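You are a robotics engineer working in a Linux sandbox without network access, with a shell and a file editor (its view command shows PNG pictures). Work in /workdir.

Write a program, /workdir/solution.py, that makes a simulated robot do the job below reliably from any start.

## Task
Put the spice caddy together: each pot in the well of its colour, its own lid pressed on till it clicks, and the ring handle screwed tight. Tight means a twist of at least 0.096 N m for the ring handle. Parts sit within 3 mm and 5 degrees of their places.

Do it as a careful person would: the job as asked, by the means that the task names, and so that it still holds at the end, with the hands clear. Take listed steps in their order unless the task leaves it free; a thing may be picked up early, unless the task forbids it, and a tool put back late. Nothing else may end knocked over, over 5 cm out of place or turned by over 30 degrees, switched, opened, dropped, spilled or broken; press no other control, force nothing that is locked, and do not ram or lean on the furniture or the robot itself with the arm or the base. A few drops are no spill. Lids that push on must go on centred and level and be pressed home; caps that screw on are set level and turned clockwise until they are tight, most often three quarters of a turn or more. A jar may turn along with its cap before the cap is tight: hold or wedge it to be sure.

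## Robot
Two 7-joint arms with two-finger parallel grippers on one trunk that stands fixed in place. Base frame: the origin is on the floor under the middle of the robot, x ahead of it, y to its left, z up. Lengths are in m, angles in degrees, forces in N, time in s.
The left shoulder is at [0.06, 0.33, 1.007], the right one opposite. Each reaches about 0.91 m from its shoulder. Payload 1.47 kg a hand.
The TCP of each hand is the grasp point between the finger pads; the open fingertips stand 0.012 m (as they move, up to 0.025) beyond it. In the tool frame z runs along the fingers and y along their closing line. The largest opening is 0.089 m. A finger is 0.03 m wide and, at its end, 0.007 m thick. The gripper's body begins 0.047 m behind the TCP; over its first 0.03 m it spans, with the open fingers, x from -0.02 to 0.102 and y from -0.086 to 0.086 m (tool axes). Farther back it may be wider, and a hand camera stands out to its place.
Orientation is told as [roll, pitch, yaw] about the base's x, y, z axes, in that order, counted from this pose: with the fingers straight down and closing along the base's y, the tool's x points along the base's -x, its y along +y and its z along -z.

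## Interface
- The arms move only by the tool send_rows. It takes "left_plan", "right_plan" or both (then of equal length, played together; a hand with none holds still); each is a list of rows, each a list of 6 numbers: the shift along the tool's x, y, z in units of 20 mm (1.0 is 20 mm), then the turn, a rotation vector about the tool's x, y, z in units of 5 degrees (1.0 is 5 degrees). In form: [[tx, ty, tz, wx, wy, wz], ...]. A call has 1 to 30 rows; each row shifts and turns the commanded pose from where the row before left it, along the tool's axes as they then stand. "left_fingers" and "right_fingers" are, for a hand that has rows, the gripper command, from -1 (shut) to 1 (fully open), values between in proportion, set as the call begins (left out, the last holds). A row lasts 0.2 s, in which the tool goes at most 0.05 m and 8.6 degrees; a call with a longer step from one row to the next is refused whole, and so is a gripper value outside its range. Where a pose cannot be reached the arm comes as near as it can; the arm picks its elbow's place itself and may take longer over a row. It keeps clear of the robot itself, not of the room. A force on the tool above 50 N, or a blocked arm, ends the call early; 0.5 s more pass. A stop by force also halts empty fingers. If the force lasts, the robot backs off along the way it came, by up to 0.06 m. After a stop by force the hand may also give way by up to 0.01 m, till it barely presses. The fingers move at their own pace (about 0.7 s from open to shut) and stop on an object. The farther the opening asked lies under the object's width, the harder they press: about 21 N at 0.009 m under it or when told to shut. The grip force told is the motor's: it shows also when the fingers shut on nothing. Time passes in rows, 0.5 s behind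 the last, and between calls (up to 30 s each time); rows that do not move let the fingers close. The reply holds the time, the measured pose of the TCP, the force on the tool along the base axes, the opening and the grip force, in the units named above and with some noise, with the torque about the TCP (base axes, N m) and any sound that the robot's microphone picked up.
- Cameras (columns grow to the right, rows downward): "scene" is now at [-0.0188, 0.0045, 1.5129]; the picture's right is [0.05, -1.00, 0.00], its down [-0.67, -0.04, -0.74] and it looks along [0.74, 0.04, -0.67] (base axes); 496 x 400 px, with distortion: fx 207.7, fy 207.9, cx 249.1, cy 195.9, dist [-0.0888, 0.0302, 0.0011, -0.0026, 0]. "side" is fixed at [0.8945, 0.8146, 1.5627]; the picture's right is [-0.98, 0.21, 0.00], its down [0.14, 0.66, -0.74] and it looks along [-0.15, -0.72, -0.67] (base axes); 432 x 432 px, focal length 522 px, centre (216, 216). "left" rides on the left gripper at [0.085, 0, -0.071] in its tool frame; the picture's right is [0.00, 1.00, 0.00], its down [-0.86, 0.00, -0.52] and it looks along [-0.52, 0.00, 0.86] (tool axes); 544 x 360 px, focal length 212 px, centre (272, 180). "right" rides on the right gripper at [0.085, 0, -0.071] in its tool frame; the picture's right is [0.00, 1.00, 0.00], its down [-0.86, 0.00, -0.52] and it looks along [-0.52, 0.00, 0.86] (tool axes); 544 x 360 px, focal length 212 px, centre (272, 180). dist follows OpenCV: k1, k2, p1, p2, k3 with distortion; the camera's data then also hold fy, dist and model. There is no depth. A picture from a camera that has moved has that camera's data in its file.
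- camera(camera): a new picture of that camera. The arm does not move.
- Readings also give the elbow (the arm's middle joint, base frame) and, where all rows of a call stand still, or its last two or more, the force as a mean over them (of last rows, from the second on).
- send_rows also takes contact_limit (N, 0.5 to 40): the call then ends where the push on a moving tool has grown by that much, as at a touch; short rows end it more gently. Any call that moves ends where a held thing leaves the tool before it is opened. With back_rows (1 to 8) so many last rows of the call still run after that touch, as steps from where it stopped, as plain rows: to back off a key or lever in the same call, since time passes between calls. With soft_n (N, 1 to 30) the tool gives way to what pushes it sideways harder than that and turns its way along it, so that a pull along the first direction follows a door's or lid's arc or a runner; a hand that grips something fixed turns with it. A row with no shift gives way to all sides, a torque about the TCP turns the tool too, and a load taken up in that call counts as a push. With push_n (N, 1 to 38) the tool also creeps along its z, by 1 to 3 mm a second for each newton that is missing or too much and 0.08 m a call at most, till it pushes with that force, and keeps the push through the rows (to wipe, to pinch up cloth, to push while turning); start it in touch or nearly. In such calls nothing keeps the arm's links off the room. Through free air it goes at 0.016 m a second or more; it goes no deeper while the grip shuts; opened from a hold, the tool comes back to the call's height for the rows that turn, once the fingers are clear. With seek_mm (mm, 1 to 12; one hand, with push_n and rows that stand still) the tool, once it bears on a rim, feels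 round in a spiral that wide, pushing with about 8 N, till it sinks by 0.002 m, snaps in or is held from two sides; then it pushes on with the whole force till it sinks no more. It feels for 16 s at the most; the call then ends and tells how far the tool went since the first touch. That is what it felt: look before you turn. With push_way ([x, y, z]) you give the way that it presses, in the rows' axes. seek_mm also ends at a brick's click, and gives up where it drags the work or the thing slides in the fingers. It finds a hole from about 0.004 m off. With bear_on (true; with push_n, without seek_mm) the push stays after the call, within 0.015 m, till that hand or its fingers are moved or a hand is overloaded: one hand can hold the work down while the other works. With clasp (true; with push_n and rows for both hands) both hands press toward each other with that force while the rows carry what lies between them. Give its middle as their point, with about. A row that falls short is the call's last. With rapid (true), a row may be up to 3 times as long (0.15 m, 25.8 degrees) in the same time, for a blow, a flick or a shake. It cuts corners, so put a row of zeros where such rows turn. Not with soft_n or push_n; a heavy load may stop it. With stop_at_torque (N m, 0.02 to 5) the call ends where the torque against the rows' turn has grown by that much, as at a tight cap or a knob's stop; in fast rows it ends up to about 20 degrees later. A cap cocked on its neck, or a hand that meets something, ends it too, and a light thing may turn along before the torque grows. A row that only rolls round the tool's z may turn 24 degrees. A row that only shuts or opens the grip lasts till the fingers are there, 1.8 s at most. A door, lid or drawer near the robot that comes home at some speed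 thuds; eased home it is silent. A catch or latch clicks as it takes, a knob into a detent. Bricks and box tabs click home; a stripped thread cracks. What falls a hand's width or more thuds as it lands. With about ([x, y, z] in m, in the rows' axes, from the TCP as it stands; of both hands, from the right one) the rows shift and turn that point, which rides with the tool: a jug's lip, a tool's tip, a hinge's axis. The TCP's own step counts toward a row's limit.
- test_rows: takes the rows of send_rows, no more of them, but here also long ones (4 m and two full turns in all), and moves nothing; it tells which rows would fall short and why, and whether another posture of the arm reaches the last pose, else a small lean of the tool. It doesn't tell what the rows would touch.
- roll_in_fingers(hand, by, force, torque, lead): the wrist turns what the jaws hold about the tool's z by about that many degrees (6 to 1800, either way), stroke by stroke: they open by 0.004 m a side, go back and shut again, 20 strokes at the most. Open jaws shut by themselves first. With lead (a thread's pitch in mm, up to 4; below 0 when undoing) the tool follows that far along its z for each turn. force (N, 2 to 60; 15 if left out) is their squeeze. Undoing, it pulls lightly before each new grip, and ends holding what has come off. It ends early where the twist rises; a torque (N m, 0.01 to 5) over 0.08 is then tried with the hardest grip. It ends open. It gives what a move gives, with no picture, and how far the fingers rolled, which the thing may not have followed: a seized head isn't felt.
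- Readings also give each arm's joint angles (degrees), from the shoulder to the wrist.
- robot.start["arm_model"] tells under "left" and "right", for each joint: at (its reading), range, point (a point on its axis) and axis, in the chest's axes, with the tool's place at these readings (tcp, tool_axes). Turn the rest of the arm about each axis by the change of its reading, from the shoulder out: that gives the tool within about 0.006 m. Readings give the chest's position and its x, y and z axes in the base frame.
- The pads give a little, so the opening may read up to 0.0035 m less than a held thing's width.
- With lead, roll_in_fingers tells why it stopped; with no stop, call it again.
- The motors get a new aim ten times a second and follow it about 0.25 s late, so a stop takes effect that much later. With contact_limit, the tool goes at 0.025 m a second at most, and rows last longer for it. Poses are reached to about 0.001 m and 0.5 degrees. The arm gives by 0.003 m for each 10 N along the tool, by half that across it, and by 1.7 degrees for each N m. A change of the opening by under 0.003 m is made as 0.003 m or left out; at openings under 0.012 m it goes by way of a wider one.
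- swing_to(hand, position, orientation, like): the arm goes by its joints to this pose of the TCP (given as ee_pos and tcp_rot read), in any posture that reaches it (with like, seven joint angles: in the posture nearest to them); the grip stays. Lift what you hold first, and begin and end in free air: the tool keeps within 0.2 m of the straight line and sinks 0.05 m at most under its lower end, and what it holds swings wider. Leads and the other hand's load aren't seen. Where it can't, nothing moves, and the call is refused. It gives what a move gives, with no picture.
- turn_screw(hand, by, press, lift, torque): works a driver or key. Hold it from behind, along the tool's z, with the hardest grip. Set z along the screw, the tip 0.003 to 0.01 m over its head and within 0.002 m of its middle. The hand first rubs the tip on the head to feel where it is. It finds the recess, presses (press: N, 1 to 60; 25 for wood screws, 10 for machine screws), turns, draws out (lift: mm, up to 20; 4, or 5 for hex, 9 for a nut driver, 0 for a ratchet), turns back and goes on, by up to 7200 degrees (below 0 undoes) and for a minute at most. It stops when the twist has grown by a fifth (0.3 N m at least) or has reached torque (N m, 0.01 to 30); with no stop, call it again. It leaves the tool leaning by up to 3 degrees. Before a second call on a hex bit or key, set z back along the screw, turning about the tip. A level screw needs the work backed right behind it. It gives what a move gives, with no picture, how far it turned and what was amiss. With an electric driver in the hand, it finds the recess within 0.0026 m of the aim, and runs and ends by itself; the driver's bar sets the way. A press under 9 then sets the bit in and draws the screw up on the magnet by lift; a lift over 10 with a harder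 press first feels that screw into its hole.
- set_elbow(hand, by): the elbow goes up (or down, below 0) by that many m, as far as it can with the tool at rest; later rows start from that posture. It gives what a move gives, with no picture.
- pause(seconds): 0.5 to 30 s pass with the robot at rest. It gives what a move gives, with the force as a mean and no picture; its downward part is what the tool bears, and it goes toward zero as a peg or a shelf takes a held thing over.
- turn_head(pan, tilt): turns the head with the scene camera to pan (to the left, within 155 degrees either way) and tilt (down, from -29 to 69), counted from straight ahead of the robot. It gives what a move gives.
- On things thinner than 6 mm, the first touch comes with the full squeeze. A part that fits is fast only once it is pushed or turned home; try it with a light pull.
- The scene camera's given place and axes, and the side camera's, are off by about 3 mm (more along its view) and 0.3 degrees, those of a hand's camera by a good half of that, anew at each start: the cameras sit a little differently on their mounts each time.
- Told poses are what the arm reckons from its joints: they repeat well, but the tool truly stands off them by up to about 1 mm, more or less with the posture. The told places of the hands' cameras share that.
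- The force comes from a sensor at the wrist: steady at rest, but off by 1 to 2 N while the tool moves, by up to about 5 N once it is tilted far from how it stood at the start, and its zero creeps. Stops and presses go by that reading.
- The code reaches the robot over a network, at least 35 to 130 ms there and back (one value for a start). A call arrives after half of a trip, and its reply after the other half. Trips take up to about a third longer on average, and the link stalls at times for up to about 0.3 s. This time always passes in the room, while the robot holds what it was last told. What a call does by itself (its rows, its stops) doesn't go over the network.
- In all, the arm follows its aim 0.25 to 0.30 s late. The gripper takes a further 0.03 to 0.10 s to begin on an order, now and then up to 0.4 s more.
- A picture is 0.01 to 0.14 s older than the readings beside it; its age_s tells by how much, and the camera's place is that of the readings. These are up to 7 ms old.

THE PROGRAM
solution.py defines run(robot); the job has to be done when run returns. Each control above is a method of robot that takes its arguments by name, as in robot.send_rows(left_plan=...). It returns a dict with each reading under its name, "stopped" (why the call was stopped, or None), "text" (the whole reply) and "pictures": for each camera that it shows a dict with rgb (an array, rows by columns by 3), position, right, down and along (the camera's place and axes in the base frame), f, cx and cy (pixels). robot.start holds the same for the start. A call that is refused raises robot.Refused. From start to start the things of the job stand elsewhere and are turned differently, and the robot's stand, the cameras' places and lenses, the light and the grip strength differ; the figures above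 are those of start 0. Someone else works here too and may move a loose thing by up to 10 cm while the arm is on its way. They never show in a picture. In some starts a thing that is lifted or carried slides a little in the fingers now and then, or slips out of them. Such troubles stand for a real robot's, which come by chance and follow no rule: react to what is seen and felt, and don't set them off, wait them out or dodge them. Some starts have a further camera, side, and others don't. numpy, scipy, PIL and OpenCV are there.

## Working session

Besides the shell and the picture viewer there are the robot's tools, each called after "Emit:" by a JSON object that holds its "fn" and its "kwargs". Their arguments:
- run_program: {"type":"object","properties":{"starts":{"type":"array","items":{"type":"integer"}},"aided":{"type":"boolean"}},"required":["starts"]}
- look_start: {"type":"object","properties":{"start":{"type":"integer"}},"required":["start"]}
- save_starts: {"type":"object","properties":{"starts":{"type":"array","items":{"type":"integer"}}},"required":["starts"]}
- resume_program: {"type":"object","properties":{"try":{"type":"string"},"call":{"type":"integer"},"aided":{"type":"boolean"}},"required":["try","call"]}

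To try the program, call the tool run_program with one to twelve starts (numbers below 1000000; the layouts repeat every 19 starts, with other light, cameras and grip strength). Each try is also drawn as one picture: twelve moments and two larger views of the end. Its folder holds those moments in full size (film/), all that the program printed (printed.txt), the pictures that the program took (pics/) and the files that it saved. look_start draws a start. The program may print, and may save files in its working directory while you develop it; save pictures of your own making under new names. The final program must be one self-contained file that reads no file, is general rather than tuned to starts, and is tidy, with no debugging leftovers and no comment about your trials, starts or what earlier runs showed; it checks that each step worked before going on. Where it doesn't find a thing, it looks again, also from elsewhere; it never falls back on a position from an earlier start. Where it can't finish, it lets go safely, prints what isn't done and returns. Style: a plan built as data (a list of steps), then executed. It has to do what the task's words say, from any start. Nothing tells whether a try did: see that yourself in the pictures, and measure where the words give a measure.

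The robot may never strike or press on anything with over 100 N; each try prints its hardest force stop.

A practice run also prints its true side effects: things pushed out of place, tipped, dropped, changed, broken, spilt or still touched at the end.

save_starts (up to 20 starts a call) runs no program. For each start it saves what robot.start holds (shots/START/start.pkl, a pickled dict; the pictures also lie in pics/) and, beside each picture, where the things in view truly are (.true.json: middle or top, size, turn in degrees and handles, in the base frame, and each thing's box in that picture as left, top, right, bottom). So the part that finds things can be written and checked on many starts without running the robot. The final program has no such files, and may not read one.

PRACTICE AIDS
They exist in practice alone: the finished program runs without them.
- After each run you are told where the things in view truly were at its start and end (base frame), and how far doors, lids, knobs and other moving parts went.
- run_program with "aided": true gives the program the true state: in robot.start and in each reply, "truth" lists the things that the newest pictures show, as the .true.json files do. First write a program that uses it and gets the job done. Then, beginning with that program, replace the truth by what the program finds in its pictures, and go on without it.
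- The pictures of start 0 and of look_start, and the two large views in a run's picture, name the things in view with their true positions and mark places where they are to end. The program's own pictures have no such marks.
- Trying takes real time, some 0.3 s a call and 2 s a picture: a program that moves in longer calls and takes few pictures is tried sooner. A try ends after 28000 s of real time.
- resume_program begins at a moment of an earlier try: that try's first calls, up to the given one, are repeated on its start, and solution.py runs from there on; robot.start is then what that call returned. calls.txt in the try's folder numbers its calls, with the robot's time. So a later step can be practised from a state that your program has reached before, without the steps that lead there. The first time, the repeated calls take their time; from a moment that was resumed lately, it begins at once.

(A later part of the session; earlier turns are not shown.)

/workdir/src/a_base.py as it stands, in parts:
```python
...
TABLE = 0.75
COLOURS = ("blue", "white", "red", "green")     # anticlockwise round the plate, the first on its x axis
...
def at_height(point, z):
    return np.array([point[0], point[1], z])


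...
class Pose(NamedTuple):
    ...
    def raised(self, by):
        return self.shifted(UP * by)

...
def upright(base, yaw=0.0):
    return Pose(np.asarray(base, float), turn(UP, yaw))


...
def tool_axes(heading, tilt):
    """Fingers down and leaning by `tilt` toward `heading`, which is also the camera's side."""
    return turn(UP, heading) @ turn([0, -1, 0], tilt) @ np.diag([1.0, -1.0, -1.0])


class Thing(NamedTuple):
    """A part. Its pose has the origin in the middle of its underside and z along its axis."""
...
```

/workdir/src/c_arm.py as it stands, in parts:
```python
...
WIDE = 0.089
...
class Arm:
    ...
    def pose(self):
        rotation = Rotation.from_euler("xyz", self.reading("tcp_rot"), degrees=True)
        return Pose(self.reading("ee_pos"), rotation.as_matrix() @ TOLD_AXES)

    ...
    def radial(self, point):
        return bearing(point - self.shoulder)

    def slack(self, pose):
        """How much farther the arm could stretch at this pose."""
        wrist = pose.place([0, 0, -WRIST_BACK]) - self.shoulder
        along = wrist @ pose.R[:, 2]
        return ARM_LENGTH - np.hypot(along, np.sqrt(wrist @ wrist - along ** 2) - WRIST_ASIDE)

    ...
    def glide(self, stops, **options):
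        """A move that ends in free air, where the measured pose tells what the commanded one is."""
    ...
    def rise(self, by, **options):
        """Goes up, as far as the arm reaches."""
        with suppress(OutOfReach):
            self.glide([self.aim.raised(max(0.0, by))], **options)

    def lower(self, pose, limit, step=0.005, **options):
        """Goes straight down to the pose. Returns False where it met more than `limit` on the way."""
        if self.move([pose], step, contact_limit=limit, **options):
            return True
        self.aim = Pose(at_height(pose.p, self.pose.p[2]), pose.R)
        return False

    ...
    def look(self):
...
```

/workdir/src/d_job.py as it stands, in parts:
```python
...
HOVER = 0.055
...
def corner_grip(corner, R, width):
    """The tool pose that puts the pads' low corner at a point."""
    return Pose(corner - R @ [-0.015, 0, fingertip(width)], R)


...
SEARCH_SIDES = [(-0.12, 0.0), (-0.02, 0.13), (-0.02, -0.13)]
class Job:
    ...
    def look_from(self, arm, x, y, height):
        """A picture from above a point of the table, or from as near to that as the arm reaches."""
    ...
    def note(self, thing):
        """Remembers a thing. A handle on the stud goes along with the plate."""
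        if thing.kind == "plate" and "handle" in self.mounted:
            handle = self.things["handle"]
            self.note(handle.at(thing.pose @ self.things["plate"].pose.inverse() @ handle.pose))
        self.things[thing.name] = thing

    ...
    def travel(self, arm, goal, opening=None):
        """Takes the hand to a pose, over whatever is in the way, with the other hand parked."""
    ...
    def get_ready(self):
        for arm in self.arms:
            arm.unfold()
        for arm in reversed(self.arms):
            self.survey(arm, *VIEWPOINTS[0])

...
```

```bash
cd /workdir && cat src/b_vision.py; ls dev; cat runs/031_start305/pics/161_right.json
```

```text
# ---------------------------------------------------------------- pictures

ZOOM = 2                                        # pictures are enlarged by this before edges are taken
PAINTS = {"red": (1.0, -1.0, 0.0), "green": (-1.0, 1.15, -0.15), "blue": (-0.3, -0.65, 0.95)}     # weights of log RGB

# The circles (radius, height) along which each kind of thing shows an edge.
CIRCLES = {kind: np.array(circles) / 1000 for kind, circles in {
    "plate": [(84, 10), (80.4, 10), (78, 4), (12, 8)],
    "well": [(16, 4), (19.2, 9), (21.7, 9)],
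    "pot": [(25.5, 40), (22.5, 40), (22.9, 9.5), (25, 36), (25, 13), (18, 0)],
    "lid": [(26.2, 7), (23.5, 8), (8, 33), (22, 0), (19.5, 0)],
    "handle": [(11.5, 3.5)],
}.items()}


def lattice(*spans):
    """All combinations of the values from -reach to reach, given (reach, step) for each coordinate."""
    values = [np.arange(-round(reach / step), round(reach / step) + 1) * step for reach, step in spans]
    return np.stack(np.meshgrid(*values, indexing="ij"), axis=-1).reshape(-1, len(spans))


WORK_AREA = [0.7, 0.0, TABLE] + lattice((0.2, 0.01), (0.55, 0.01), (0, 1))


def circle(radius, height, count):
    """Points of a level circle and its directions there."""
    angles = np.linspace(0, 2 * np.pi, count, endpoint=False)
    x, y = np.cos(angles), np.sin(angles)
    return np.c_[radius * x, radius * y, np.full(count, height)], np.c_[-y, x, 0 * x]


def contour(r, z, dr, dz, eye):
    """Where a surface of revolution turns away from the eye, given points of its outline and their directions."""
    cosine = (r * dz + dr * (eye[2] - z)) / (dz * np.hypot(*eye[:2]) + 1e-9)
    r, z, dr, dz, cosine = (np.tile(values[abs(cosine) < 0.9], 2) for values in (r, z, dr, dz, cosine))
    angles = np.arctan2(eye[1], eye[0]) + np.arccos(cosine) * np.repeat([-1, 1], len(r) // 2)
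    x, y = np.cos(angles), np.sin(angles)
    return np.c_[r * x, r * y, z], np.c_[dr * x, dr * y, dz]


def ring_contour(eye):
    """The contour of the handle's ring: along the tube, and round it where it is seen end on."""
    eye = (eye - UP * RING_MIDDLE)[[0, 2, 1]]
    core, along = circle(RING_RADIUS, 0, 36)
    out = np.cross(along, eye - core)
    sideways = np.linalg.norm(out, axis=1) > 0.4 * np.linalg.norm(eye)
    out *= RING_TUBE / np.linalg.norm(out, axis=1, keepdims=True)
    lines = [((core + side * out)[sideways], along[sideways]) for side in (-1, 1)]
    if abs(eye[2]) < 0.3 * np.linalg.norm(eye):
        tube, round_tube = (values[:, :2].T for values in circle(RING_TUBE, 0, 48))
        outer = tube[0] > RING_TUBE / 2
        lines.append(contour(RING_RADIUS + tube[0, outer], tube[1, outer], *round_tube[:, outer], eye))
    return [(points[:, [0, 2, 1]] + UP * RING_MIDDLE, along[:, [0, 2, 1]]) for points, along in lines]


def edges_of(thing, eye):
    """Points and directions of a thing's edges, in the base frame."""
    lines = [circle(r, z, 24 + int(r * 900)) for r, z in CIRCLES[thing.kind]]
    if thing.kind == "plate":
        rings = [circle(r, z, 30) for r, z in CIRCLES["well"]]
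        lines += [(points + WELL_CIRCLE * way(90 * k), along) for k in range(4) for points, along in rings]
    else:
        eye = thing.pose.inverse().place(eye)
        radii, heights = OUTLINE[thing.kind].T
        z = np.arange(0.001, heights[-1], 0.002)
        r = np.interp(z, heights, radii)
        lines.append(contour(r, z, np.interp(z + 2e-4, heights, radii) - r, np.full(len(z), 2e-4), eye))
        lines += ring_contour(eye) if thing.kind == "handle" else []
    points, along = map(np.vstack, zip(*lines))
    return thing.pose.place(points), along @ thing.pose.R.T


def patches_of(thing):
    """Points on a thing's painted surfaces, by colour."""
    if thing.kind == "plate":
        disc = np.vstack([circle(r, 0, 12)[0] for r in (0.005, 0.011)])
        return {colour: well_of(thing, colour) + disc for colour in COLOURS}
    rings = {"pot": [(0.025, 0.016), (0.025, 0.022), (0.025, 0.028)], "lid": [(0.020, 0.013), (0.015, 0.0163)]}
    return {thing.colour: thing.pose.place(np.vstack([circle(r, z, 36)[0] for r, z in rings[thing.kind]]))}


def within(points, kind, margin):
    """Which points, given in its own frame, lie in a thing that is grown by the margin."""
    outline = np.array([(0.084, 0), (0.084, 0.0035)]) if kind == "plate" else OUTLINE[kind]
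    x, y, z = np.moveaxis(points, -1, 0)
    aside = np.hypot(x, y)
    inside = aside < np.interp(z, outline[:, 1], outline[:, 0], left=-1, right=-1) + margin
    if kind == "pot" and margin < 0:
        inside &= (aside > 0.023) | (z < 0.009)
    if kind == "handle":
        inside |= np.hypot(np.hypot(x, z - RING_MIDDLE) - RING_RADIUS, y) < RING_TUBE + margin
    return inside


def behind(points, eye, thing, margin):
    """Which points a thing, grown by the margin, hides from the eye."""
    local = thing.pose.inverse()
    points, eye = local.place(points), local.place(eye)
    rays = (eye - points) / np.linalg.norm(eye - points, axis=1, keepdims=True)
    samples = points[:, None] + rays[:, None] * np.arange(0.002, 0.11, 0.003)[:, None]
    return within(samples, thing.kind, margin).any(axis=1)


class View:
    """A hand camera's picture, prepared for matching edges and reading colours."""

    def __init__(self, picture, tool, opening, shift):
        self.tool = tool
        self.eye = np.array(picture["position"]) + tool.R @ shift
        self.axes = np.array([picture["right"], picture["down"], picture["along"]])
        self.focal, self.centre = ZOOM * picture["f"], ZOOM * np.array([picture["cx"], picture["cy"]])
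        self.rgb = cv2.resize(np.float32(picture["rgb"]), None, fx=ZOOM, fy=ZOOM, interpolation=cv2.INTER_CUBIC)
        self.rgb = cv2.GaussianBlur(self.rgb.clip(0, 255), (0, 0), 0.7 * ZOOM)
        self.free = self.past_hand(opening)

        # An edge is a complex number: its strength among its neighbours, at twice the angle of its normal.
        levels = np.log(self.rgb + 25)
        levels = 3 * levels - 2 * levels.mean(axis=2, keepdims=True)
        slope = (cv2.Sobel(levels, -1, 1, 0) + 1j * cv2.Sobel(levels, -1, 0, 1)) * (ZOOM / 8)
        self.contrast = np.mean(abs(slope) ** 2, axis=2, dtype=np.float32)
        strongest = cv2.dilate(self.contrast, cv2.getStructuringElement(cv2.MORPH_ELLIPSE, (3 * ZOOM + 1,) * 2))
        self.all_edges = np.complex64(np.mean(slope ** 2, axis=2) / (strongest + 0.025 ** 2))
        self.edges = self.all_edges * self.free

        table = WORK_AREA[self.read(self.free, WORK_AREA)]
        self.table_colour = np.median(self.read(self.rgb, table), axis=0) if len(table) else np.full(3, 128.0)

    def past_hand(self, opening):
        """The part of the picture that the hand itself leaves free."""
        free = np.ones(self.rgb.shape[:2], np.uint8)
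        half, tip = opening / 2, fingertip(opening)
        pad = np.add([half, tip], [(-0.0005, 0.001), (0.009, 0.001), (0.014, -0.03), (-0.0005, -0.03)])
        link = [(half + 0.003, tip - 0.025), (half + 0.02, tip - 0.025), (0.07, -0.04), (0.012, -0.04)]
        for side, part in product((-1, 1), (pad, link)):
            corners = self.project(self.tool.place([(x, side * y, z) for x in (-0.0155, 0.013) for y, z in part]))
            cv2.fillConvexPoly(free, cv2.convexHull(np.int32(corners)), 0)
        free[int(self.project(self.tool.place([0.026, 0, -0.047]))[1]):] = 0
        free[[0, -1]] = free[:, [0, -1]] = 0
        return free.astype(bool)

    def project(self, points):
        local = (points - self.eye) @ self.axes.T
        return self.focal * local[..., :2] / np.maximum(local[..., 2:], 1e-3) + self.centre

    def pixels(self, points):
        """The rows and columns at which points show, kept within the picture."""
        columns, rows = np.moveaxis(self.project(points).astype(int), -1, 0)
        return rows.clip(0, self.free.shape[0] - 1), columns.clip(0, self.free.shape[1] - 1)

    def read(self, image, points):
        return image[self.pixels(points)]

    def shows(self, points, thing, others):
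        """Which points of a thing are in sight."""
        seen = self.read(self.free, points) & ~behind(points, self.eye, thing, -0.0005)
        for other in others:
            if other.name != thing.name:
                seen &= ~behind(points, self.eye, other, 0.001)
        return seen

    def tint(self, points):
        """The colour of the darker half of the points, as log RGB against the table's."""
        colours = self.read(self.rgb, points)
        darker = colours[np.argsort(colours.sum(axis=1))[:len(colours) // 2 + 1]]
        return np.log((darker.mean(axis=0) + 1) / self.table_colour)

    def bare(self, points):
        """Which points look like bare table."""
        tints = np.log((self.read(self.rgb, points) + 1) / self.table_colour)
        return (np.ptp(tints, axis=1) < 0.22) & (self.read(self.contrast, points) < 0.05 ** 2)

    def normals(self, points, along):
        """What an edge through these points reads, at full strength, conjugated."""
        tangent = (self.project(points + 1e-4 * along) - self.project(points)) @ [1, -1j]
        return np.complex64(-tangent ** 2 / (abs(tangent) ** 2 + 1e-12))

    def match(self, points, along, shifts, edges=None):
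        """How well the picture bears out these edges, at each of the shifts: about 0 to 1."""
        found = self.read(self.edges if edges is None else edges, np.float32(points + shifts[:, None]))
        return (found @ self.normals(points, along)).real / max(len(points), 1)

    def sweep(self, points, along, middle, middles, edges):
        """A quick match for many places near one another, which takes the edges to look alike at all of them."""
        points, along, stride = points[::2], along[::2], [1, edges.shape[1]]
        pattern = np.int32((self.project(points) - self.project(middle)).round() @ stride)
        found = edges.take(np.int32(self.project(middles).round() @ stride)[:, None] + pattern, mode="clip")
        return (found @ self.normals(points, along)).real / (len(points) + 10)


def fit(view, things, others=(), reach=0.008, rise=0.0, spin=0.0):
    """Shifts things together, and turns them about the upright, to where their edges match the picture best.

    Returns the first of them and the match.
    """
    pixel = np.linalg.norm(things[0].middle - view.eye) * ZOOM / view.focal
    step, angle = pixel, np.degrees(pixel / 0.05)
    for _ in range(3):
        lines = []
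        for thing in things:
            points, along = edges_of(thing, view.eye)
            seen = view.shows(points, thing, [*things, *others])
            lines.append((points[seen], along[seen]))
        points, along = map(np.vstack, zip(*lines))
        if len(points) < 25:
            return things[0], 0.0
        shifts, middle = lattice((reach, step), (reach, step), (rise, 2 * step)), things[0].middle
        turns = [turn(UP, yaw) for yaw in lattice((spin, angle))[:, 0]]
        scores = np.array([view.match(middle + (points - middle) @ R.T, along @ R.T, shifts) for R in turns])
        best = np.unravel_index(scores.argmax(), scores.shape)
        things = [thing.at(thing.pose.turned(turns[best[0]], middle).shifted(shifts[best[1]])) for thing in things]
        reach, rise, spin = step, min(rise, 2 * step), min(spin, angle)
        step, angle = step / 3, angle / 3
    return things[0], scores.max()


def finger_edges(opening):
    """Points and directions of the wide open fingers' edges, in the tool frame."""
    y, z = opening / 2, 0.01058
    segments = np.array([
        [(-0.012, y, z), (0.011, y, z)], [(-0.01453, y, z - 0.028), (-0.01453, y, z - 0.004)],
        [(0.01134, y + 0.003, z + 0.00383), (0.01134, y + 0.006, z + 0.00383)],
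        [(0.01134, y + 0.00999, z - 0.002), (0.01134, y + 0.00999, z - 0.012)],
        [(0.01134, y + 0.01099, z - 0.017), (0.01134, y + 0.01099, z - 0.027)]])
    segments = np.vstack([segments, segments * [1, -1, 1]])
    along = np.repeat(segments[:, 1] - segments[:, 0], 12, axis=0)
    return np.linspace(segments[:, 0], segments[:, 1], 12, axis=1).reshape(-1, 3), along


def camera_error(view, opening):
    """How far the camera sits from where it is taken to be, in the tool frame, going by the fingers."""
    points, along = finger_edges(opening)
    points, along, shift = view.tool.place(points), along @ view.tool.R.T, np.zeros(3)
    for reach, step in ((0.005, 0.0005), (0.0006, 0.0001)):
        shifts = shift + lattice(*[(reach, step)] * 3)
        shift = shifts[view.match(points, along, shifts, view.all_edges).argmax()]
    return -shift @ view.tool.R


# ---------------------------------------------------------------- finding things in pictures

LEAST_MATCH = 0.32


def best_first(finds):
    return sorted(finds, key=lambda find: -find[1])


def seat_of(plate, kind, colour):
    """Where the underside of a part belongs."""
    if kind == "handle":
        return plate.pose.place(UP * THREAD_START)
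    return well_of(plate, colour) + UP * (LID_SEAT if kind == "lid" else 0.0)


def assembly(plate, mounted):
    """The plate and what is mounted on it, given by name."""
    parts = [Thing(kind, colour, None) for kind, colour in product(("pot", "lid"), COLOURS)]
    return [plate] + [part.at(upright(seat_of(plate, part.kind, part.colour)))
                      for part in parts if part.name in mounted]


def paint_in_sight(view, thing, others):
    """The tints of a thing's painted surfaces, by colour, as far as the picture shows them well."""
    tints = {}
    for colour, points in patches_of(thing).items():
        if thing.kind == "pot":
            local, sight = thing.pose.inverse().place(points), (view.eye - points) @ thing.pose.R
            facing = np.sum(local[:, :2] * sight[:, :2], axis=1) / 0.025 / np.linalg.norm(sight, axis=1)
            points = points[facing > 0.38]
        points = points[view.shows(points, thing, others)]
        if len(points) >= 12:
            tints[colour] = view.tint(points)
    return tints


def colour_of(view, thing, others):
    """The colour of a pot or lid, or nothing where the picture leaves it open."""
    tint = paint_in_sight(view, thing, others).get(thing.colour)
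    if tint is None:
        return ""
    colour = max(PAINTS, key=lambda paint: tint @ PAINTS[paint])
    if tint @ PAINTS[colour] > 0.2:
        return colour
    return "white" if np.ptp(tint) < 0.2 and tint.mean() > (-0.4 if thing.kind == "pot" else 0.05) else ""


def paint_borne_out(view, things, others=()):
    """How strongly the picture shows the things' colours where they should be."""
    return sum(tint @ PAINTS[colour] for thing in things
               for colour, tint in paint_in_sight(view, thing, [*things, *others]).items() if colour in PAINTS)


def round_places(view, circles, count):
    """The places on the table where level circles (radius, height) match best."""
    foot = at_height(view.eye, TABLE)
    points, along = map(np.vstack, zip(*[circle(r, z, 32) for r, z in circles]))
    shifts = lattice((0.3, 0.002), (0.5, 0.002), (0, 1))
    busy = cv2.dilate(view.contrast * view.free, np.ones((9, 9))) > 0.04 ** 2
    shifts = shifts[sum(view.read(busy, foot + shifts + point).astype(int) for point in points[:32:4]) >= 4]
    scores, places = view.match(foot + points, along, shifts), []
    while len(places) < count and len(scores) and scores.max() > 0.15:
        places.append(foot + shifts[scores.argmax()])
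        scores[apart(foot + shifts, places[-1]) < 0.55 * circles[0][0]] = 0
    return places


def turned_by_colour(view, plate, mounted, others=()):
    """The plate, turned by as many quarter turns as its colours ask for, and how clearly they do."""
    plates = [plate.at(plate.pose.turned(turn(UP, yaw), plate.pose.p)) for yaw in (0, 90, 180, 270)]
    paint = [paint_borne_out(view, assembly(plate, mounted), others) for plate in plates]
    return plates[np.argmax(paint)], np.diff(np.sort(paint))[-1]


def refit_plate(view, plate, mounted, others=()):
    """Finds the plate again near where it was."""
    plate, match = fit(view, assembly(plate, mounted), others, reach=0.01, spin=6)
    turned, clearly = turned_by_colour(view, plate, mounted, others)
    return plate if match > LEAST_MATCH and (clearly < 0.3 or np.allclose(turned.pose.R, plate.pose.R)) else None


def find_plate(view, mounted):
    """Finds the plate by its rim, and the way it is turned by its wells and their colours."""
    for place in round_places(view, CIRCLES["plate"][:2], 8):
        fits = [fit(view, assembly(Thing("plate", "", upright(place, yaw)), mounted), reach=0.004, spin=45)
                for yaw in (0, 90, 180, 270)]
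        plate, match = best_first(fits)[0]
        plate, clearly = turned_by_colour(view, plate, mounted)
        if match > LEAST_MATCH and clearly > 0.3:
            return refit_plate(view, plate, mounted)
    return None


def lying_handle(view, ring):
    """The handle that lies with its ring at this place: its shaft is brighter and yellower than the table."""
    def brassy(handle):
        tint = view.tint(handle.pose.place(np.outer(np.linspace(0.004, 0.06, 15), UP)))
        return tint[0] + tint[1] - 1.5 * tint[2]

    poses = [lying(ring - way(yaw) * RING_MIDDLE, yaw, 0) for yaw in range(0, 360, 3)]
    return max((Thing("handle", "", pose).settled() for pose in poses), key=brassy)


def stands_out(view, thing, others):
    """Whether a thing is in full view with bare table round it, unlike a pattern on something else."""
    discs = thing.bulk()
    around = np.vstack([circle(r + 0.012, TABLE, 24)[0] + [x, y, 0] for x, y, r, _ in discs])
    around = around[np.min(apart(around[:, None, :2], discs[:, :2]) - discs[:, 2], axis=1) > 0.011]
    around = around[view.shows(around, thing, others)]
    in_view = view.read(view.free, edges_of(thing, view.eye)[0]).mean()
    return in_view > 0.8 and len(around) > 5 and view.bare(around).mean() > 0.4


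def find_things(view, known, mounted):
    """The plate and the loose parts that rest on the table in their usual way."""
    plate = "plate" in known and refit_plate(view, known["plate"], mounted) or find_plate(view, mounted)
    fixed, found, loose = assembly(plate, mounted) if plate else [], [], []
    for kind in ("pot", "lid"):
        if not all(f"{colour} {kind}" in mounted for colour in COLOURS):
            found += [fit(view, [Thing(kind, "", upright(place))], fixed, reach=0.004)
                      for place in round_places(view, CIRCLES[kind][:2], 16)]
    if "handle" not in mounted:
        rims = [(RING_RADIUS + side * RING_TUBE, RING_TUBE) for side in (1, -1)]
        found += [fit(view, [lying_handle(view, place)], fixed, reach=0.003, spin=3)
                  for place in round_places(view, rims, 8)]
        if "handle" in known and known["handle"].stands:
            found.append(fit(view, [known["handle"].settled()], fixed, reach=0.03, spin=15))
    for thing, match in best_first(found):
        if (match > LEAST_MATCH and not any(overlap(thing, other) for other in fixed + loose)
                and stands_out(view, thing, fixed + loose)):
            loose.append(thing)
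    things = {"plate": plate} if plate else {}
    for index, thing in enumerate(loose):
        if thing.kind != "handle":
            colour = colour_of(view, thing._replace(colour="?"), fixed + loose[:index] + loose[index + 1:])
            before = (old.colour for old in known.values()
                      if old.kind == thing.kind and apart(old.middle, thing.middle) < 0.01)
            thing = thing._replace(colour=colour or next(before, ""))
        if thing.name not in (*mounted, "pot", "lid"):
            things.setdefault(thing.name, thing)
    return things


def overlap(a, b, by=0.005):
    """Whether two things would reach so far into one another."""
    return any(within(one.pose.inverse().place(other.surface(by)), one.kind, -1e-4).any()
               for one, other in ((a, b), (b, a)) if other.kind != "plate")


def refine(view, thing, others, reach=0.01):
    """Finds a thing again near where it was."""
    thing, match = fit(view, [thing], others, reach=reach, spin=9 if thing.kind == "handle" else 0)
    return thing if match > LEAST_MATCH * (0.75 if thing.kind == "handle" or not thing.stands else 1) else None


def in_hand(view, load):
    """The held thing as the picture shows it, with its pose in the tool frame.

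    Of a handle that hangs by its ring only the flange shows, which tells its place but not its height.
    """
    slide = 0.0 if load.kind == "handle" else 0.008
    seen, match = fit(view, [load.at((view.tool @ load.pose).raised(-slide))], reach=0.003, rise=1.5 * slide)
    return seen.at(view.tool.inverse() @ seen.pose) if match > 0.25 else load


class Room:
    """What is known of the table: where parts have stood, and where something else is."""

    def __init__(self):
        self.cluttered = np.ones(len(WORK_AREA), bool)
        self.places = []

    def note(self, view, things):
        self.places += [thing.middle[:2] for thing in things]
        seen = view.read(view.free, WORK_AREA)
        self.cluttered[seen] = ~view.bare(WORK_AREA[seen])
        for thing in things:
            self.cluttered[behind(WORK_AREA + UP * 0.001, view.eye, thing, 0.012)] = False

    def spots(self, bulks, near):
        """Bare places to put a thing down, among those where parts have stood, each with a cost."""
        hull, spots = cv2.convexHull(np.float32(self.places)), []
        for spot in [0.7, 0.0, TABLE] + lattice((0.2, 0.025), (0.55, 0.025), (0, 1)):
            inside = cv2.pointPolygonTest(hull, tuple(spot[:2]), True)
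            clear, clutter = clearance(spot[None], bulks), apart(WORK_AREA[self.cluttered], spot)
            if inside > 0 and clear > 0.04 and np.sum(clutter < 0.04) < 4:
                cramped = max(0.0, 0.03 - inside) + max(0.0, 0.07 - clear)
                spots.append((spot, apart(spot, near) / 0.2 + np.sum(clutter < 0.11) / 40 + cramped / 0.02))
        return sorted(spots, key=lambda spot: spot[1])[:30]

cache_11.pkl
cache_12.pkl
cache_13.pkl
cache_15.pkl
cache_20.pkl
cache_22.pkl
cache_27.pkl
cache_28.pkl
cache_29.pkl
cache_3.pkl
cache_30.pkl
cache_31.pkl
cache_5.pkl
cache_9.pkl
dropper.py
ds.py
e1.py
e10.py
e11.py
e12.py
e13.py
e14.py
e2.py
e3.py
e4.py
e5.py
e6.py
e7.py
e8.py
e9.py
ed.py
errs.py
ev.py
evf.py
evs.py
fcal.py
final_v1.py
grips.py
lg
lib0.py
lib1.py
logwrap.py
m.png
m0.png
m1.png
m2.png
m305.png
mk
mk_aided
mont.py
mont2.py
o0
o1
plan.py
plt.py
probe.py
res.py
s00.png
s01.png
s02.png
s03.png
s04.png
s05.png
s06.png
s07.png
s08.png
s09.png
s10.png
s11.png
s12.png
s13.png
s14.png
s15.png
s16.png
s17.png
s18.png
s19.png
s20.png
s21.png
s22.png
s23.png
s24.png
s25.png
s26.png
s27.png
s28.png
s29.png
s30.png
s31.png
s32.png
scan.py
show.py
side0.png
slides.py
slips.py
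src_017
src_aided
study.py
sum
summ.py
t.py
t_pose.pkl
t_pose16.pkl
truthvision.py
tw.py
vt.py
vw.py
xsearch_dbg.py
{"position": [0.6102, -0.1199, 1.1503], "right": [0.0009, -1.0, 0.0002], "down": [-0.9987, -0.0009, 0.0498], "along": [-0.0498, -0.0003, -0.9987], "f": 212.1, "cx": 272.0, "cy": 180.0, "age_s": 0.031}
```

```bash
cd /workdir && for f in ds evf evs dropper; do echo "#### $f"; cat dev/$f.py; done; nproc; ls runs | wc -l
```

```text
#### ds
import sys, glob, pickle, os, cv2, numpy as np
np.set_printoptions(suppress=True, linewidth=200, precision=4)
def load(path):
    d = pickle.load(open(path, 'rb')); d['rgb'] = cv2.imdecode(d['png'], -1); d['path'] = path; return d
def P(run, n): return load(glob.glob(f'runs/{run}/v{n:03d}.pkl')[0])
def files(pat): return sorted(glob.glob(f'runs/{pat}/v*.pkl'))
def grid(ims, n):
    h = max(i.shape[0] for i in ims); w = max(i.shape[1] for i in ims)
    ims = [cv2.copyMakeBorder(i, 0, h - i.shape[0], 0, w - i.shape[1], 0) for i in ims]
    while len(ims) % n: ims.append(np.zeros_like(ims[0]))
    return np.vstack([np.hstack(ims[i:i + n]) for i in range(0, len(ims), n)])
def bgr(d, k=1, box=None):
    im = np.ascontiguousarray(d['rgb'][:, :, ::-1])
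    if box: im = im[box[1]:box[3], box[0]:box[2]]
    im = cv2.resize(im, None, fx=k, fy=k, interpolation=cv2.INTER_CUBIC)
    cv2.putText(im, d['path'][5:-4].replace('start', ''), (3, 14), 0, .45, (0, 255, 255), 1); return im
if __name__ == '__main__':
    ims = [bgr(load(f), float(sys.argv[1])) for a in sys.argv[3:] for f in sorted(glob.glob(f'runs/{a}.pkl'))]
    cv2.imwrite('dev/m.png', grid(ims, int(sys.argv[2])))
#### evf
exec(open('dev/vt.py').read())
S={}; tt=[]
for f in files(sys.argv[1]):
    d=load(f)
    if not d['who'].startswith('survey'): continue
    v=mkc(d); T=truths(d); DEBUG.clear(); t0=time.time(); F=find_things(v,{t[0]:TH(t) for t in d['things'] if t[0]=='plate' and len(sys.argv)<3},d['mounted']); tt.append(time.time()-t0); out=[]
    for t,m in DEBUG:
        ok=any(x.kind==t.kind and apart(x.middle,t.middle)<.008 for x in T.values()); S.setdefault((t.kind,ok),[]).append(round(float(m),2))
        if not ok and m>.38: out.append(f'ghost {t.kind} {t.middle[:2].round(2)} {m:.2f}')
    for n,t in F.items():
        if n not in T or apart(t.middle,T[n].middle)>.006 or (t.kind=='plate' and abs(wrap(bearing(t.pose.R[:,0])-bearing(T[n].pose.R[:,0])))>4) or t.pose.R[:,2]@T[n].pose.R[:,2]<.99: out.append(f'WRONG {n} {t.middle[:2].round(3)} '+str([round(float(m),2) for x,m in DEBUG if apart(x.middle,t.middle)<.001]))
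    for n,t in T.items():
        u=v.project(t.middle)/2
        if n not in F and n not in d['mounted'] and 22<u[0]<522 and 20<u[1] and v.read(v.free,t.middle) and not(t.kind=='pot' and apart(t.middle,v.eye)<.19): out.append(f'miss {n}{"" if t.stands^(t.kind=="handle") else " (odd)"} {u.round()}')
    out=[o for o in out if 'odd' not in o]
    if out: print(f[5:-4],out)
print('time',np.mean(tt).round(2),len(tt))
for k,x in sorted(S.items()): print(k,len(x),sorted(x)[:12] if k[1] else sorted(x)[-12:])
#### evs
exec(open('dev/vt.py').read()); exec(open('dev/xsearch_dbg.py').read())
cv2.setNumThreads(1)
def cases():
    for r in sorted(glob.glob('runs/01[89]*')):
        L=open(r+'/log.txt').read().split('\n')
        for i,l in enumerate(L):
            if l.startswith('DROP'): p=np.array([float(x) for x in l[l.index('[')+1:-1].split()])
            if l.startswith('LANDED'):
                ns=[int(x.split()[0]) for x in L[i-12:i] if ' camera ' in x][-3:]; D=[load(f'{r}/v{n:03d}.pkl') for n in ns]
                name=l[7:l.index(' {')]; t=eval(l[l.index('{'):l.index('}')+1]); K={TH(x).name:TH(x) for x in D[0]['things']}; me=K.pop(name)
                known=assembly(K['plate'],D[0]['mounted'])[1:]+list(K.values())
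                yield f'{r[5:8]}/{r[14:]}/{ns[0]}',D,me,known,t,K['plate'].pose.p+p
_lp=likely_places
def likely_places(*a):
    p=_lp(*a)
    for c in STRAY: p=p[np.linalg.norm(p-c,axis=1)>.035]
    return p
def strays(D,t,known): return [np.array(x['centre']) for d in D for x in d['truth'] if x['name']!=t['name'] and ('pot' in x['name'] or 'handle' in x['name']) and min(np.linalg.norm(k.middle-x['centre']) for k in known)>.008]
if __name__=='__main__':
  for i,(tag,D,me,known,t,near) in enumerate(cases()):
    if not eval(sys.argv[1]): continue
    STRAY=strays(D,t,known); V=[mk(d,d['shift']) for d in D]; t0=time.time(); F=search(V,me,known,near); c=np.array(t['centre']); G,npl,nc=DBG
    rank=next((k for k,(s,g) in enumerate(G) if np.linalg.norm(g.middle-c)<.008 and abs(np.degrees(np.arccos(g.pose.R[2,2]))-t['tilt'])<16),None)
    f,m=F[0]; wrong=[round(float(m),2) for g,m in F if np.linalg.norm(g.middle-c)>.008][:1]
    print(i,tag,me.name,'tilt',t['tilt'],f'-> {np.degrees(np.arccos(f.pose.R[2,2])):.0f} err',((f.middle-c)*1e3).round(1),f'm={m:.2f} wrong',wrong,'rank',rank,f'places {npl} cells {nc} t={time.time()-t0:.0f}',flush=True)
    def full(g):
        L=[visible_edges(v,g,known) for v in V]
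        return sum(v.match(p,a,np.zeros((1,3)))[0]*len(p) for v,(p,a) in zip(V,L))/(sum(len(p) for p,_ in L)+40)
    def show(tag,g,m): print('      ',tag,f'{m:.2f} full {full(g):.2f} d={np.linalg.norm(g.middle-c)*1e3:.0f} tilt {np.degrees(np.arccos(g.pose.R[2,2])):.0f}',could_rest(g,known,.005),[colour_of(v,g,known) for v in V] if g.colour else '',flush=True)
    show('best',*F[0])
    far=[g for s_,g in G if np.linalg.norm(g.middle-c)>(.06 if me.kind=='handle' else .03)][:12]
    E=[strange_edges(v,known) for v in V]; S=[softened(e,1.0) for e in E]
    W=sorted([home_in(V,S,g,known,(.002,.002)) for g in far],key=lambda f:-f[1])[:3]
    for g,m in [home_in(V,E,g,known,(.001,.001,.0005)) for g,_ in W]: show('far ',g,m)
    cv2.imwrite(f'dev/s{i:02d}.png',np.vstack([draw(v,[f],known,box=(c,100),k=1,tag=tag) for v in V]))
#### dropper

# ------------- development: lets go of a part on the way, or tips it over
_rng = np.random.default_rng()
class _Drop:
    plan = {'pot': (.2, .2), 'lid': (.25, .2), 'handle': (.5, .3)}   # chance of a drop near the seat, of tipping over
    rows = None; given = None; done = set(); tip = False
_move = Arm.move
def _let_fall(self, p):
    LOG('DROP', self.load.name, (p - self.robot.job.things['plate'].pose.p).round(3)); _Drop.done.add(self.load.name); _Drop.rows = None; _Drop.tip = False
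    self.fingers(self.opening + .014); self.rest(); self.rise(.06); self.fingers(0)
    raise Setback('dropped on purpose')
def _dropping_move(self, stops, step=0.045, still=0, **options):
    job = self.robot.job
    if self.holds and _Drop.given is not self.taken_from:
        t = _Drop.given = self.taken_from; u = _rng.random(); a, b = _Drop.plan[t.kind]
        ok = t.stands and t.rests and t.name not in _Drop.done
        _Drop.rows = _rng.uniform(0, .13) if ok and u < a else None
        _Drop.tip = ok and a <= u < a + b
    if self.holds and _Drop.tip:
        _Drop.tip = False
        _move(self, [self.aim.raised(.01 if self.load.kind == 'handle' and _rng.random() < .5 else .035)])
        if self.aim.p[2] - (self.taken_from.pose @ self.load.pose.inverse()).p[2] > .02:
            with suppress(OutOfReach):
                side = self.aim.turned(turn(UP, _rng.choice([-1, 1]) * _rng.uniform(30, 80)), self.held.middle)
                _move(self, [side, side.turned(turn(side.R[:, 1], {'pot': -70, 'lid': -72, 'handle': -30}[self.load.kind]), self.held.middle)])
        _let_fall(self, self.held.pose.p)
    if self.holds and _Drop.rows is not None:
        poses = [self.aim]
        for stop in stops: poses += self.between(poses[-1], stop, .005)
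        seat = seat_of(job.things['plate'], self.load.kind, self.load.colour)
        for a, b in zip(poses, poses[1:]):
            p = (b @ self.load.pose).p
            if apart(p, seat) + max(0, p[2] - seat[2] - .012) * .5 < _Drop.rows and p[2] > TABLE + .02:
                _move(self, [s for s in stops[:1] if apart(s.p, self.aim.p) < .003 and s.p[2] <= b.p[2] + .001] + [b], step)
                _let_fall(self, p)
    return _move(self, stops, step, still, **options)
Arm.move = _dropping_move
2
83
```

```bash
cd /workdir && sh dev/mk logwrap && sed -n 96,150p runs/031_start305/calls.txt | tr '\n' ';'
```

```text
96 190.7 s camera;97 191.9 s send_rows;98 194.8 s send_rows;99 194.9 s camera;100 196.7 s send_rows;101 198.2 s send_rows;102 201.0 s send_rows;103 201.2 s camera;104 203.6 s send_rows;105 204.9 s send_rows;106 208.3 s send_rows;107 209.8 s send_rows;108 211.2 s send_rows;109 212.7 s send_rows;110 214.2 s send_rows;111 215.4 s send_rows;112 216.9 s send_rows;113 217.0 s camera;114 220.7 s send_rows;115 220.8 s camera;116 226.8 s send_rows;117 226.9 s camera;118 228.2 s send_rows;119 230.8 s send_rows;120 230.9 s camera;121 233.0 s send_rows;122 234.4 s send_rows;123 236.8 s send_rows;124 238.1 s send_rows;125 239.3 s send_rows;126 240.4 s send_rows;127 244.2 s send_rows;128 244.3 s camera;129 250.5 s send_rows;130 253.4 s send_rows;131 253.5 s camera;132 260.2 s send_rows;133 260.3 s camera;134 261.6 s send_rows;135 264.4 s send_rows;136 264.5 s camera;137 265.8 s send_rows;138 267.0 s send_rows;139 271.3 s send_rows;140 272.4 s send_rows;141 273.8 s swing_to;142 275.9 s send_rows;143 276.0 s camera;144 281.6 s send_rows;145 285.8 s send_rows;146 285.9 s camera;147 287.2 s send_rows;148 290.1 s send_rows;149 290.2 s camera;150 291.4 s send_rows;
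```

```bash
cd /workdir && cat dev/vt.py && cat > dev/flipdata.py <<'E'

def _run(robot):
    job = Job(robot)
    job.mounted |= {f'{c} pot' for c in COLOURS[:3]}
    job.get_ready()
    c = np.array([t['centre'] for t in _S['truth'] if t['name'] == 'green spice pot'][0]); LOG('POT', [t for t in _S['truth'] if t['name'] == 'green spice pot'])
    job.note(Thing('pot', 'green', upright(at_height(c, TABLE))))
    for arm in job.arms:
        for x, y in ((.61, .12), (.61, .32), (.72, .2), (.61, -.12), (.55, 0), (.72, 0)):
            if y * arm.sign > -.21: job.look_from(arm, x, y, .4)
        for dx, dy in SEARCH_SIDES: job.look_from(arm, c[0] + dx, c[1] + dy, .26)
        for tilt, dh in ((31, 0), (44, -30), (44, 30), (20, 0)):
            R = tool_axes(arm.radial(c) + dh, tilt); pose = corner_grip(at_height(c, TABLE + .012), R, .05)
            if arm.slack(pose.raised(HOVER)) > .01 and arm.slack(pose) > .01:
                job.travel(arm, pose.raised(HOVER), WIDE); arm.look()
                arm.glide([pose.raised(.045)], opening=.066); arm.lower(pose, 8); arm.look(); arm.rise(.06)
E
sh dev/mk logwrap flipdata
```

```text
import sys; sys.path.insert(0,'dev')
from ds import *
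import time
exec(open('src/a_base.py').read()); exec(open('src/b_vision.py').read())
_t=open('dev/truthvision.py').read(); exec(_t[_t.index('def from_truth'):_t.index('def find_things')])
def mk(d, shift=None):
    return View(d, Pose(*d['tool']), d['opening'], np.zeros(3) if shift is None else shift)
def truths(d): return {t.name:t for t in map(from_truth,d['truth']) if t}
def TH(t): return t and Thing(t[0],t[1],Pose(t[2],t[3]))
_cal={}
def cal(run,cam):
    if (run,cam) not in _cal:
        p=f'{run}/cal_{cam}.npy'
        if not os.path.exists(p):
            S=[camera_error(mk(d),d['opening']) for d in map(load,sorted(glob.glob(run+'/v*.pkl'))) if d['cam']==cam and d['opening']>.087 and not d['who'].startswith('survey')]
            np.save(p,np.median(S,axis=0) if S else np.zeros(3))
        _cal[run,cam]=np.load(p)
    return _cal[run,cam]
def mkc(d): return mk(d,cal(os.path.dirname(d['path']),d['cam']))
def draw(v,things,others=(),box=None,k=1,tag=''):
    im=np.ascontiguousarray(v.rgb[:,:,::-1].clip(0,255).astype(np.uint8)); im[~v.free]=im[~v.free]//2+np.uint8([60,0,0])
    if k!=1: im=cv2.resize(im,None,fx=k,fy=k)
    for t in things:
        p,a=edges_of(t,v.eye); s=v.shows(p,t,[*things,*others])
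        for u in v.project(p[s]): cv2.circle(im,(int(u[0]*k),int(u[1]*k)),1,(255,0,255),-1) if k>=1 else im.__setitem__((min(max(int(u[1]*k),0),im.shape[0]-1),min(max(int(u[0]*k),0),im.shape[1]-1)),(255,0,255))
    if box is not None:
        c,h=(v.project(box[0])*k).astype(int),int(box[1]*k); im=cv2.copyMakeBorder(im,h,h,h,h,0)[max(c[1],0):max(c[1],0)+2*h,max(c[0],0):max(c[0],0)+2*h].copy()
    cv2.putText(im,tag,(3,14),0,.45,(0,255,255),1); return im
```

Emit:
{"fn": "resume_program", "kwargs": {"try": "031_start305", "call": 109, "aided": true}}

```text
start 305: the program ran to its end; ended at 320 s after 69 calls; force stops 0; side effects: none; picture: runs/032_start305/film.png
truly, at the start (base frame, m): caddy plate middle [0.68, -0.059, 0.758], turned -89.0 degrees; red spice pot middle [0.606, 0.225, 0.77], turned -68.0 degrees; green spice pot middle [0.786, 0.222, 0.77], turned -67.0 degrees; blue spice pot middle [0.584, 0.078, 0.77], turned -102.0 degrees; white spice pot middle [0.67, 0.126, 0.77], turned -73.0 degrees; ring handle middle [0.743, -0.228, 0.757], turned -139.0 degrees; red pot lid middle [0.577, -0.208, 0.769], turned -78.0 degrees; green pot lid middle [0.768, -0.347, 0.769], turned 118.0 degrees; blue pot lid middle [0.64, -0.298, 0.769], turned -98.0 degrees; white pot lid middle [0.558, -0.323, 0.769], turned 89.0 degrees
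truly, at the end (base frame, m): caddy plate middle [0.681, -0.059, 0.758], turned -89.0 degrees; red spice pot middle [0.645, -0.025, 0.774], turned -83.0 degrees; green spice pot middle [0.786, 0.222, 0.77], turned -67.0 degrees; blue spice pot middle [0.717, -0.094, 0.774], turned -99.0 degrees; white spice pot middle [0.716, -0.022, 0.774], turned -55.0 degrees; ring handle middle [0.743, -0.228, 0.757], turned -139.0 degrees; red pot lid middle [0.577, -0.208, 0.769], turned -78.0 degrees; green pot lid middle [0.768, -0.347, 0.769], turned 118.0 degrees; blue pot lid middle [0.64, -0.298, 0.769], turned -98.0 degrees; white pot lid middle [0.558, -0.323, 0.769], turned 89.0 degrees; water jug middle [0.65, 0.6, 0.855], turned -160.0 degrees
```

Emit:
{"fn": "resume_program", "kwargs": {"try": "031_start305", "call": 126, "aided": true}}

```text
start 305: the program ran to its end; ended at 348 s after 68 calls; force stops 0; side effects: none; picture: runs/033_start305/film.png
truly, at the start (base frame, m): caddy plate middle [0.68, -0.059, 0.758], turned -89.0 degrees; red spice pot middle [0.606, 0.225, 0.77], turned -68.0 degrees; green spice pot middle [0.786, 0.222, 0.77], turned -67.0 degrees; blue spice pot middle [0.584, 0.078, 0.77], turned -102.0 degrees; white spice pot middle [0.67, 0.126, 0.77], turned -73.0 degrees; ring handle middle [0.743, -0.228, 0.757], turned -139.0 degrees; red pot lid middle [0.577, -0.208, 0.769], turned -78.0 degrees; green pot lid middle [0.768, -0.347, 0.769], turned 118.0 degrees; blue pot lid middle [0.64, -0.298, 0.769], turned -98.0 degrees; white pot lid middle [0.558, -0.323, 0.769], turned 89.0 degrees
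truly, at the end (base frame, m): caddy plate middle [0.681, -0.059, 0.758], turned -89.0 degrees; red spice pot middle [0.645, -0.025, 0.774], turned -83.0 degrees; green spice pot middle [0.787, 0.217, 0.77], turned -67.0 degrees; blue spice pot middle [0.717, -0.094, 0.774], turned -99.0 degrees; white spice pot middle [0.716, -0.022, 0.774], turned -55.0 degrees; ring handle middle [0.743, -0.228, 0.757], turned -139.0 degrees; red pot lid middle [0.577, -0.208, 0.769], turned -78.0 degrees; green pot lid middle [0.768, -0.347, 0.769], turned 118.0 degrees; blue pot lid middle [0.64, -0.298, 0.769], turned -98.0 degrees; white pot lid middle [0.558, -0.323, 0.769], turned 89.0 degrees; water jug middle [0.65, 0.6, 0.855], turned -160.0 degrees
```

```bash
cd /workdir && paste <(grep camera runs/031_start305/calls.txt | cut -d' ' -f1,2) <(ls runs/031_start305/pics/*.png | xargs -n1 basename | grep -v ^000) | tr '\n' ';'; echo; grep POT runs/033_start305/log.txt; head -12 runs/033_start305/log.txt | cut -c1-200
```

```text
6 12.2	008_right.png;9 22.2	012_left.png;12 31.8	016_right.png;15 41.0	020_left.png;18 45.3	024_left.png;22 51.1	029_left.png;29 62.0	037_left.png;34 67.8	043_left.png;36 72.2	046_left.png;39 81.7	050_right.png;42 86.1	054_right.png;51 102.0	066_left.png;54 112.2	070_right.png;57 121.4	074_left.png;60 125.9	078_left.png;67 136.0	086_left.png;73 150.9	094_right.png;76 155.4	097_right.png;80 161.2	102_right.png;88 173.7	111_right.png;94 184.8	118_left.png;96 190.7	121_left.png;99 194.9	124_left.png;103 201.2	129_left.png;113 217.0	140_left.png;115 220.8	142_left.png;117 226.9	145_left.png;120 230.9	148_left.png;128 244.3	157_left.png;131 253.5	161_right.png;133 260.3	163_right.png;136 264.5	166_right.png;143 276.0	174_left.png;146 285.9	178_right.png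;149 290.2	181_right.png;154 299.1	187_left.png;156 304.6	189_left.png;158 306.9	191_left.png;160 309.6	193_left.png;162 341.4	196_left.png;164 343.7	198_left.png;166 346.5	200_left.png;172 389.6	207_left.png;174 394.9	209_left.png;176 397.2	211_left.png;178 399.9	214_left.png;180 431.7	217_left.png;182 434.0	219_left.png;184 436.7	221_left.png;190 479.6	228_left.png;194 491.2	232_right.png;197 495.2	236_right.png;203 505.1	242_left.png;205 511.2	244_left.png;208 515.1	247_left.png;212 521.0	251_left.png;214 528.1	254_left.png;217 532.2	257_left.png;221 539.3	261_left.png;223 547.3	263_left.png;226 551.3	266_left.png;
POT [{'name': 'green spice pot', 'centre': [0.787, 0.217, 0.77], 'size': [0.051, 0.051, 0.04], 'yaw': -67.0, 'tilt': 0, 'foot_top_z': [0.75, 0.79]}]
1 glide<rise<unfold l t=243.7 [634.4, -37.2, 1080.0] [0.2, 31.4, 104.9] F [-0.5, 0.0, 0.4] Mz 0.03 o 0.0888 J [-7, 32, 47, 76, -1, 58, -44] {'fingers': 1.0}  
2 unfold<get_ready l t=246.0 [469.9, 440.2, 1070.4] [0.1, 31.1, -179.9] F [-0.3, 0.1, 0.4] Mz -0.02 o 0.0888 J [-7, -33, -10, 141, 5, 42, -20]   
3 glide<rise<unfold r t=247.1 [469.5, -440.0, 1079.3] [-0.1, 31.2, 179.9] F [-0.7, 1.2, -0.6] Mz -0.09 o 0.0888 J [-7, -33, -10, 140, 5, 43, -19] {'fingers': 1.0}  
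4 unfold<get_ready r t=247.9 [469.8, -440.3, 1069.6] [-0.2, 31.1, 179.9] F [-0.7, 1.0, -0.2] Mz -0.08 o 0.0888 J [-7, -33, -10, 141, 5, 41, -20]   
5 glide<travel<look_from r t=250.8 [567.7, -119.8, 1047.8] [0.0, 27.9, -179.9] F [-0.6, 0.9, -0.2] Mz -0.06 o 0.0888 J [-5, -5, 30, 118, -14, 42, 34] {'fingers': 1.0}  
6 camera right look_from<survey<get_ready 
   V found {'plate': [681, -58], 'handle': [744, -229], 'green pot': [787, 219], 'white lid': [559, -322], 'blue lid': [640, -296], 'green lid': [769, -346]}
7 glide<park<travel r t=257.7 [469.8, -440.2, 1069.9] [-0.2, 31.0, 179.9] F [-1.1, 1.1, -0.3] Mz -0.08 o 0.0888 J [-7, -33, -10, 141, 5, 42, -20]   cpu=3.9
8 glide<travel<look_from l t=260.6 [567.8, 119.8, 1047.8] [0.0, 27.9, -179.9] F [-0.4, -0.1, 0.3] Mz 0.0 o 0.0888 J [-5, -5, 30, 118, -14, 42, 34] {'fingers': 1.0}  
9 camera left look_from<survey<get_ready 
   V found {'plate': [682, -58], 'green pot': [787, 219], 'red lid': [579, -207], 'white lid': [560, -323], 'green lid': [770, -345], 'blue lid': [643, -297], 'handle': [744, -228]}
POT [{'name': 'green spice pot', 'centre': [0.787, 0.217, 0.77], 'size': [0.051, 0.051, 0.04], 'yaw': -67.0, 'tilt': 0, 'foot_top_z': [0.75, 0.79]}]
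```

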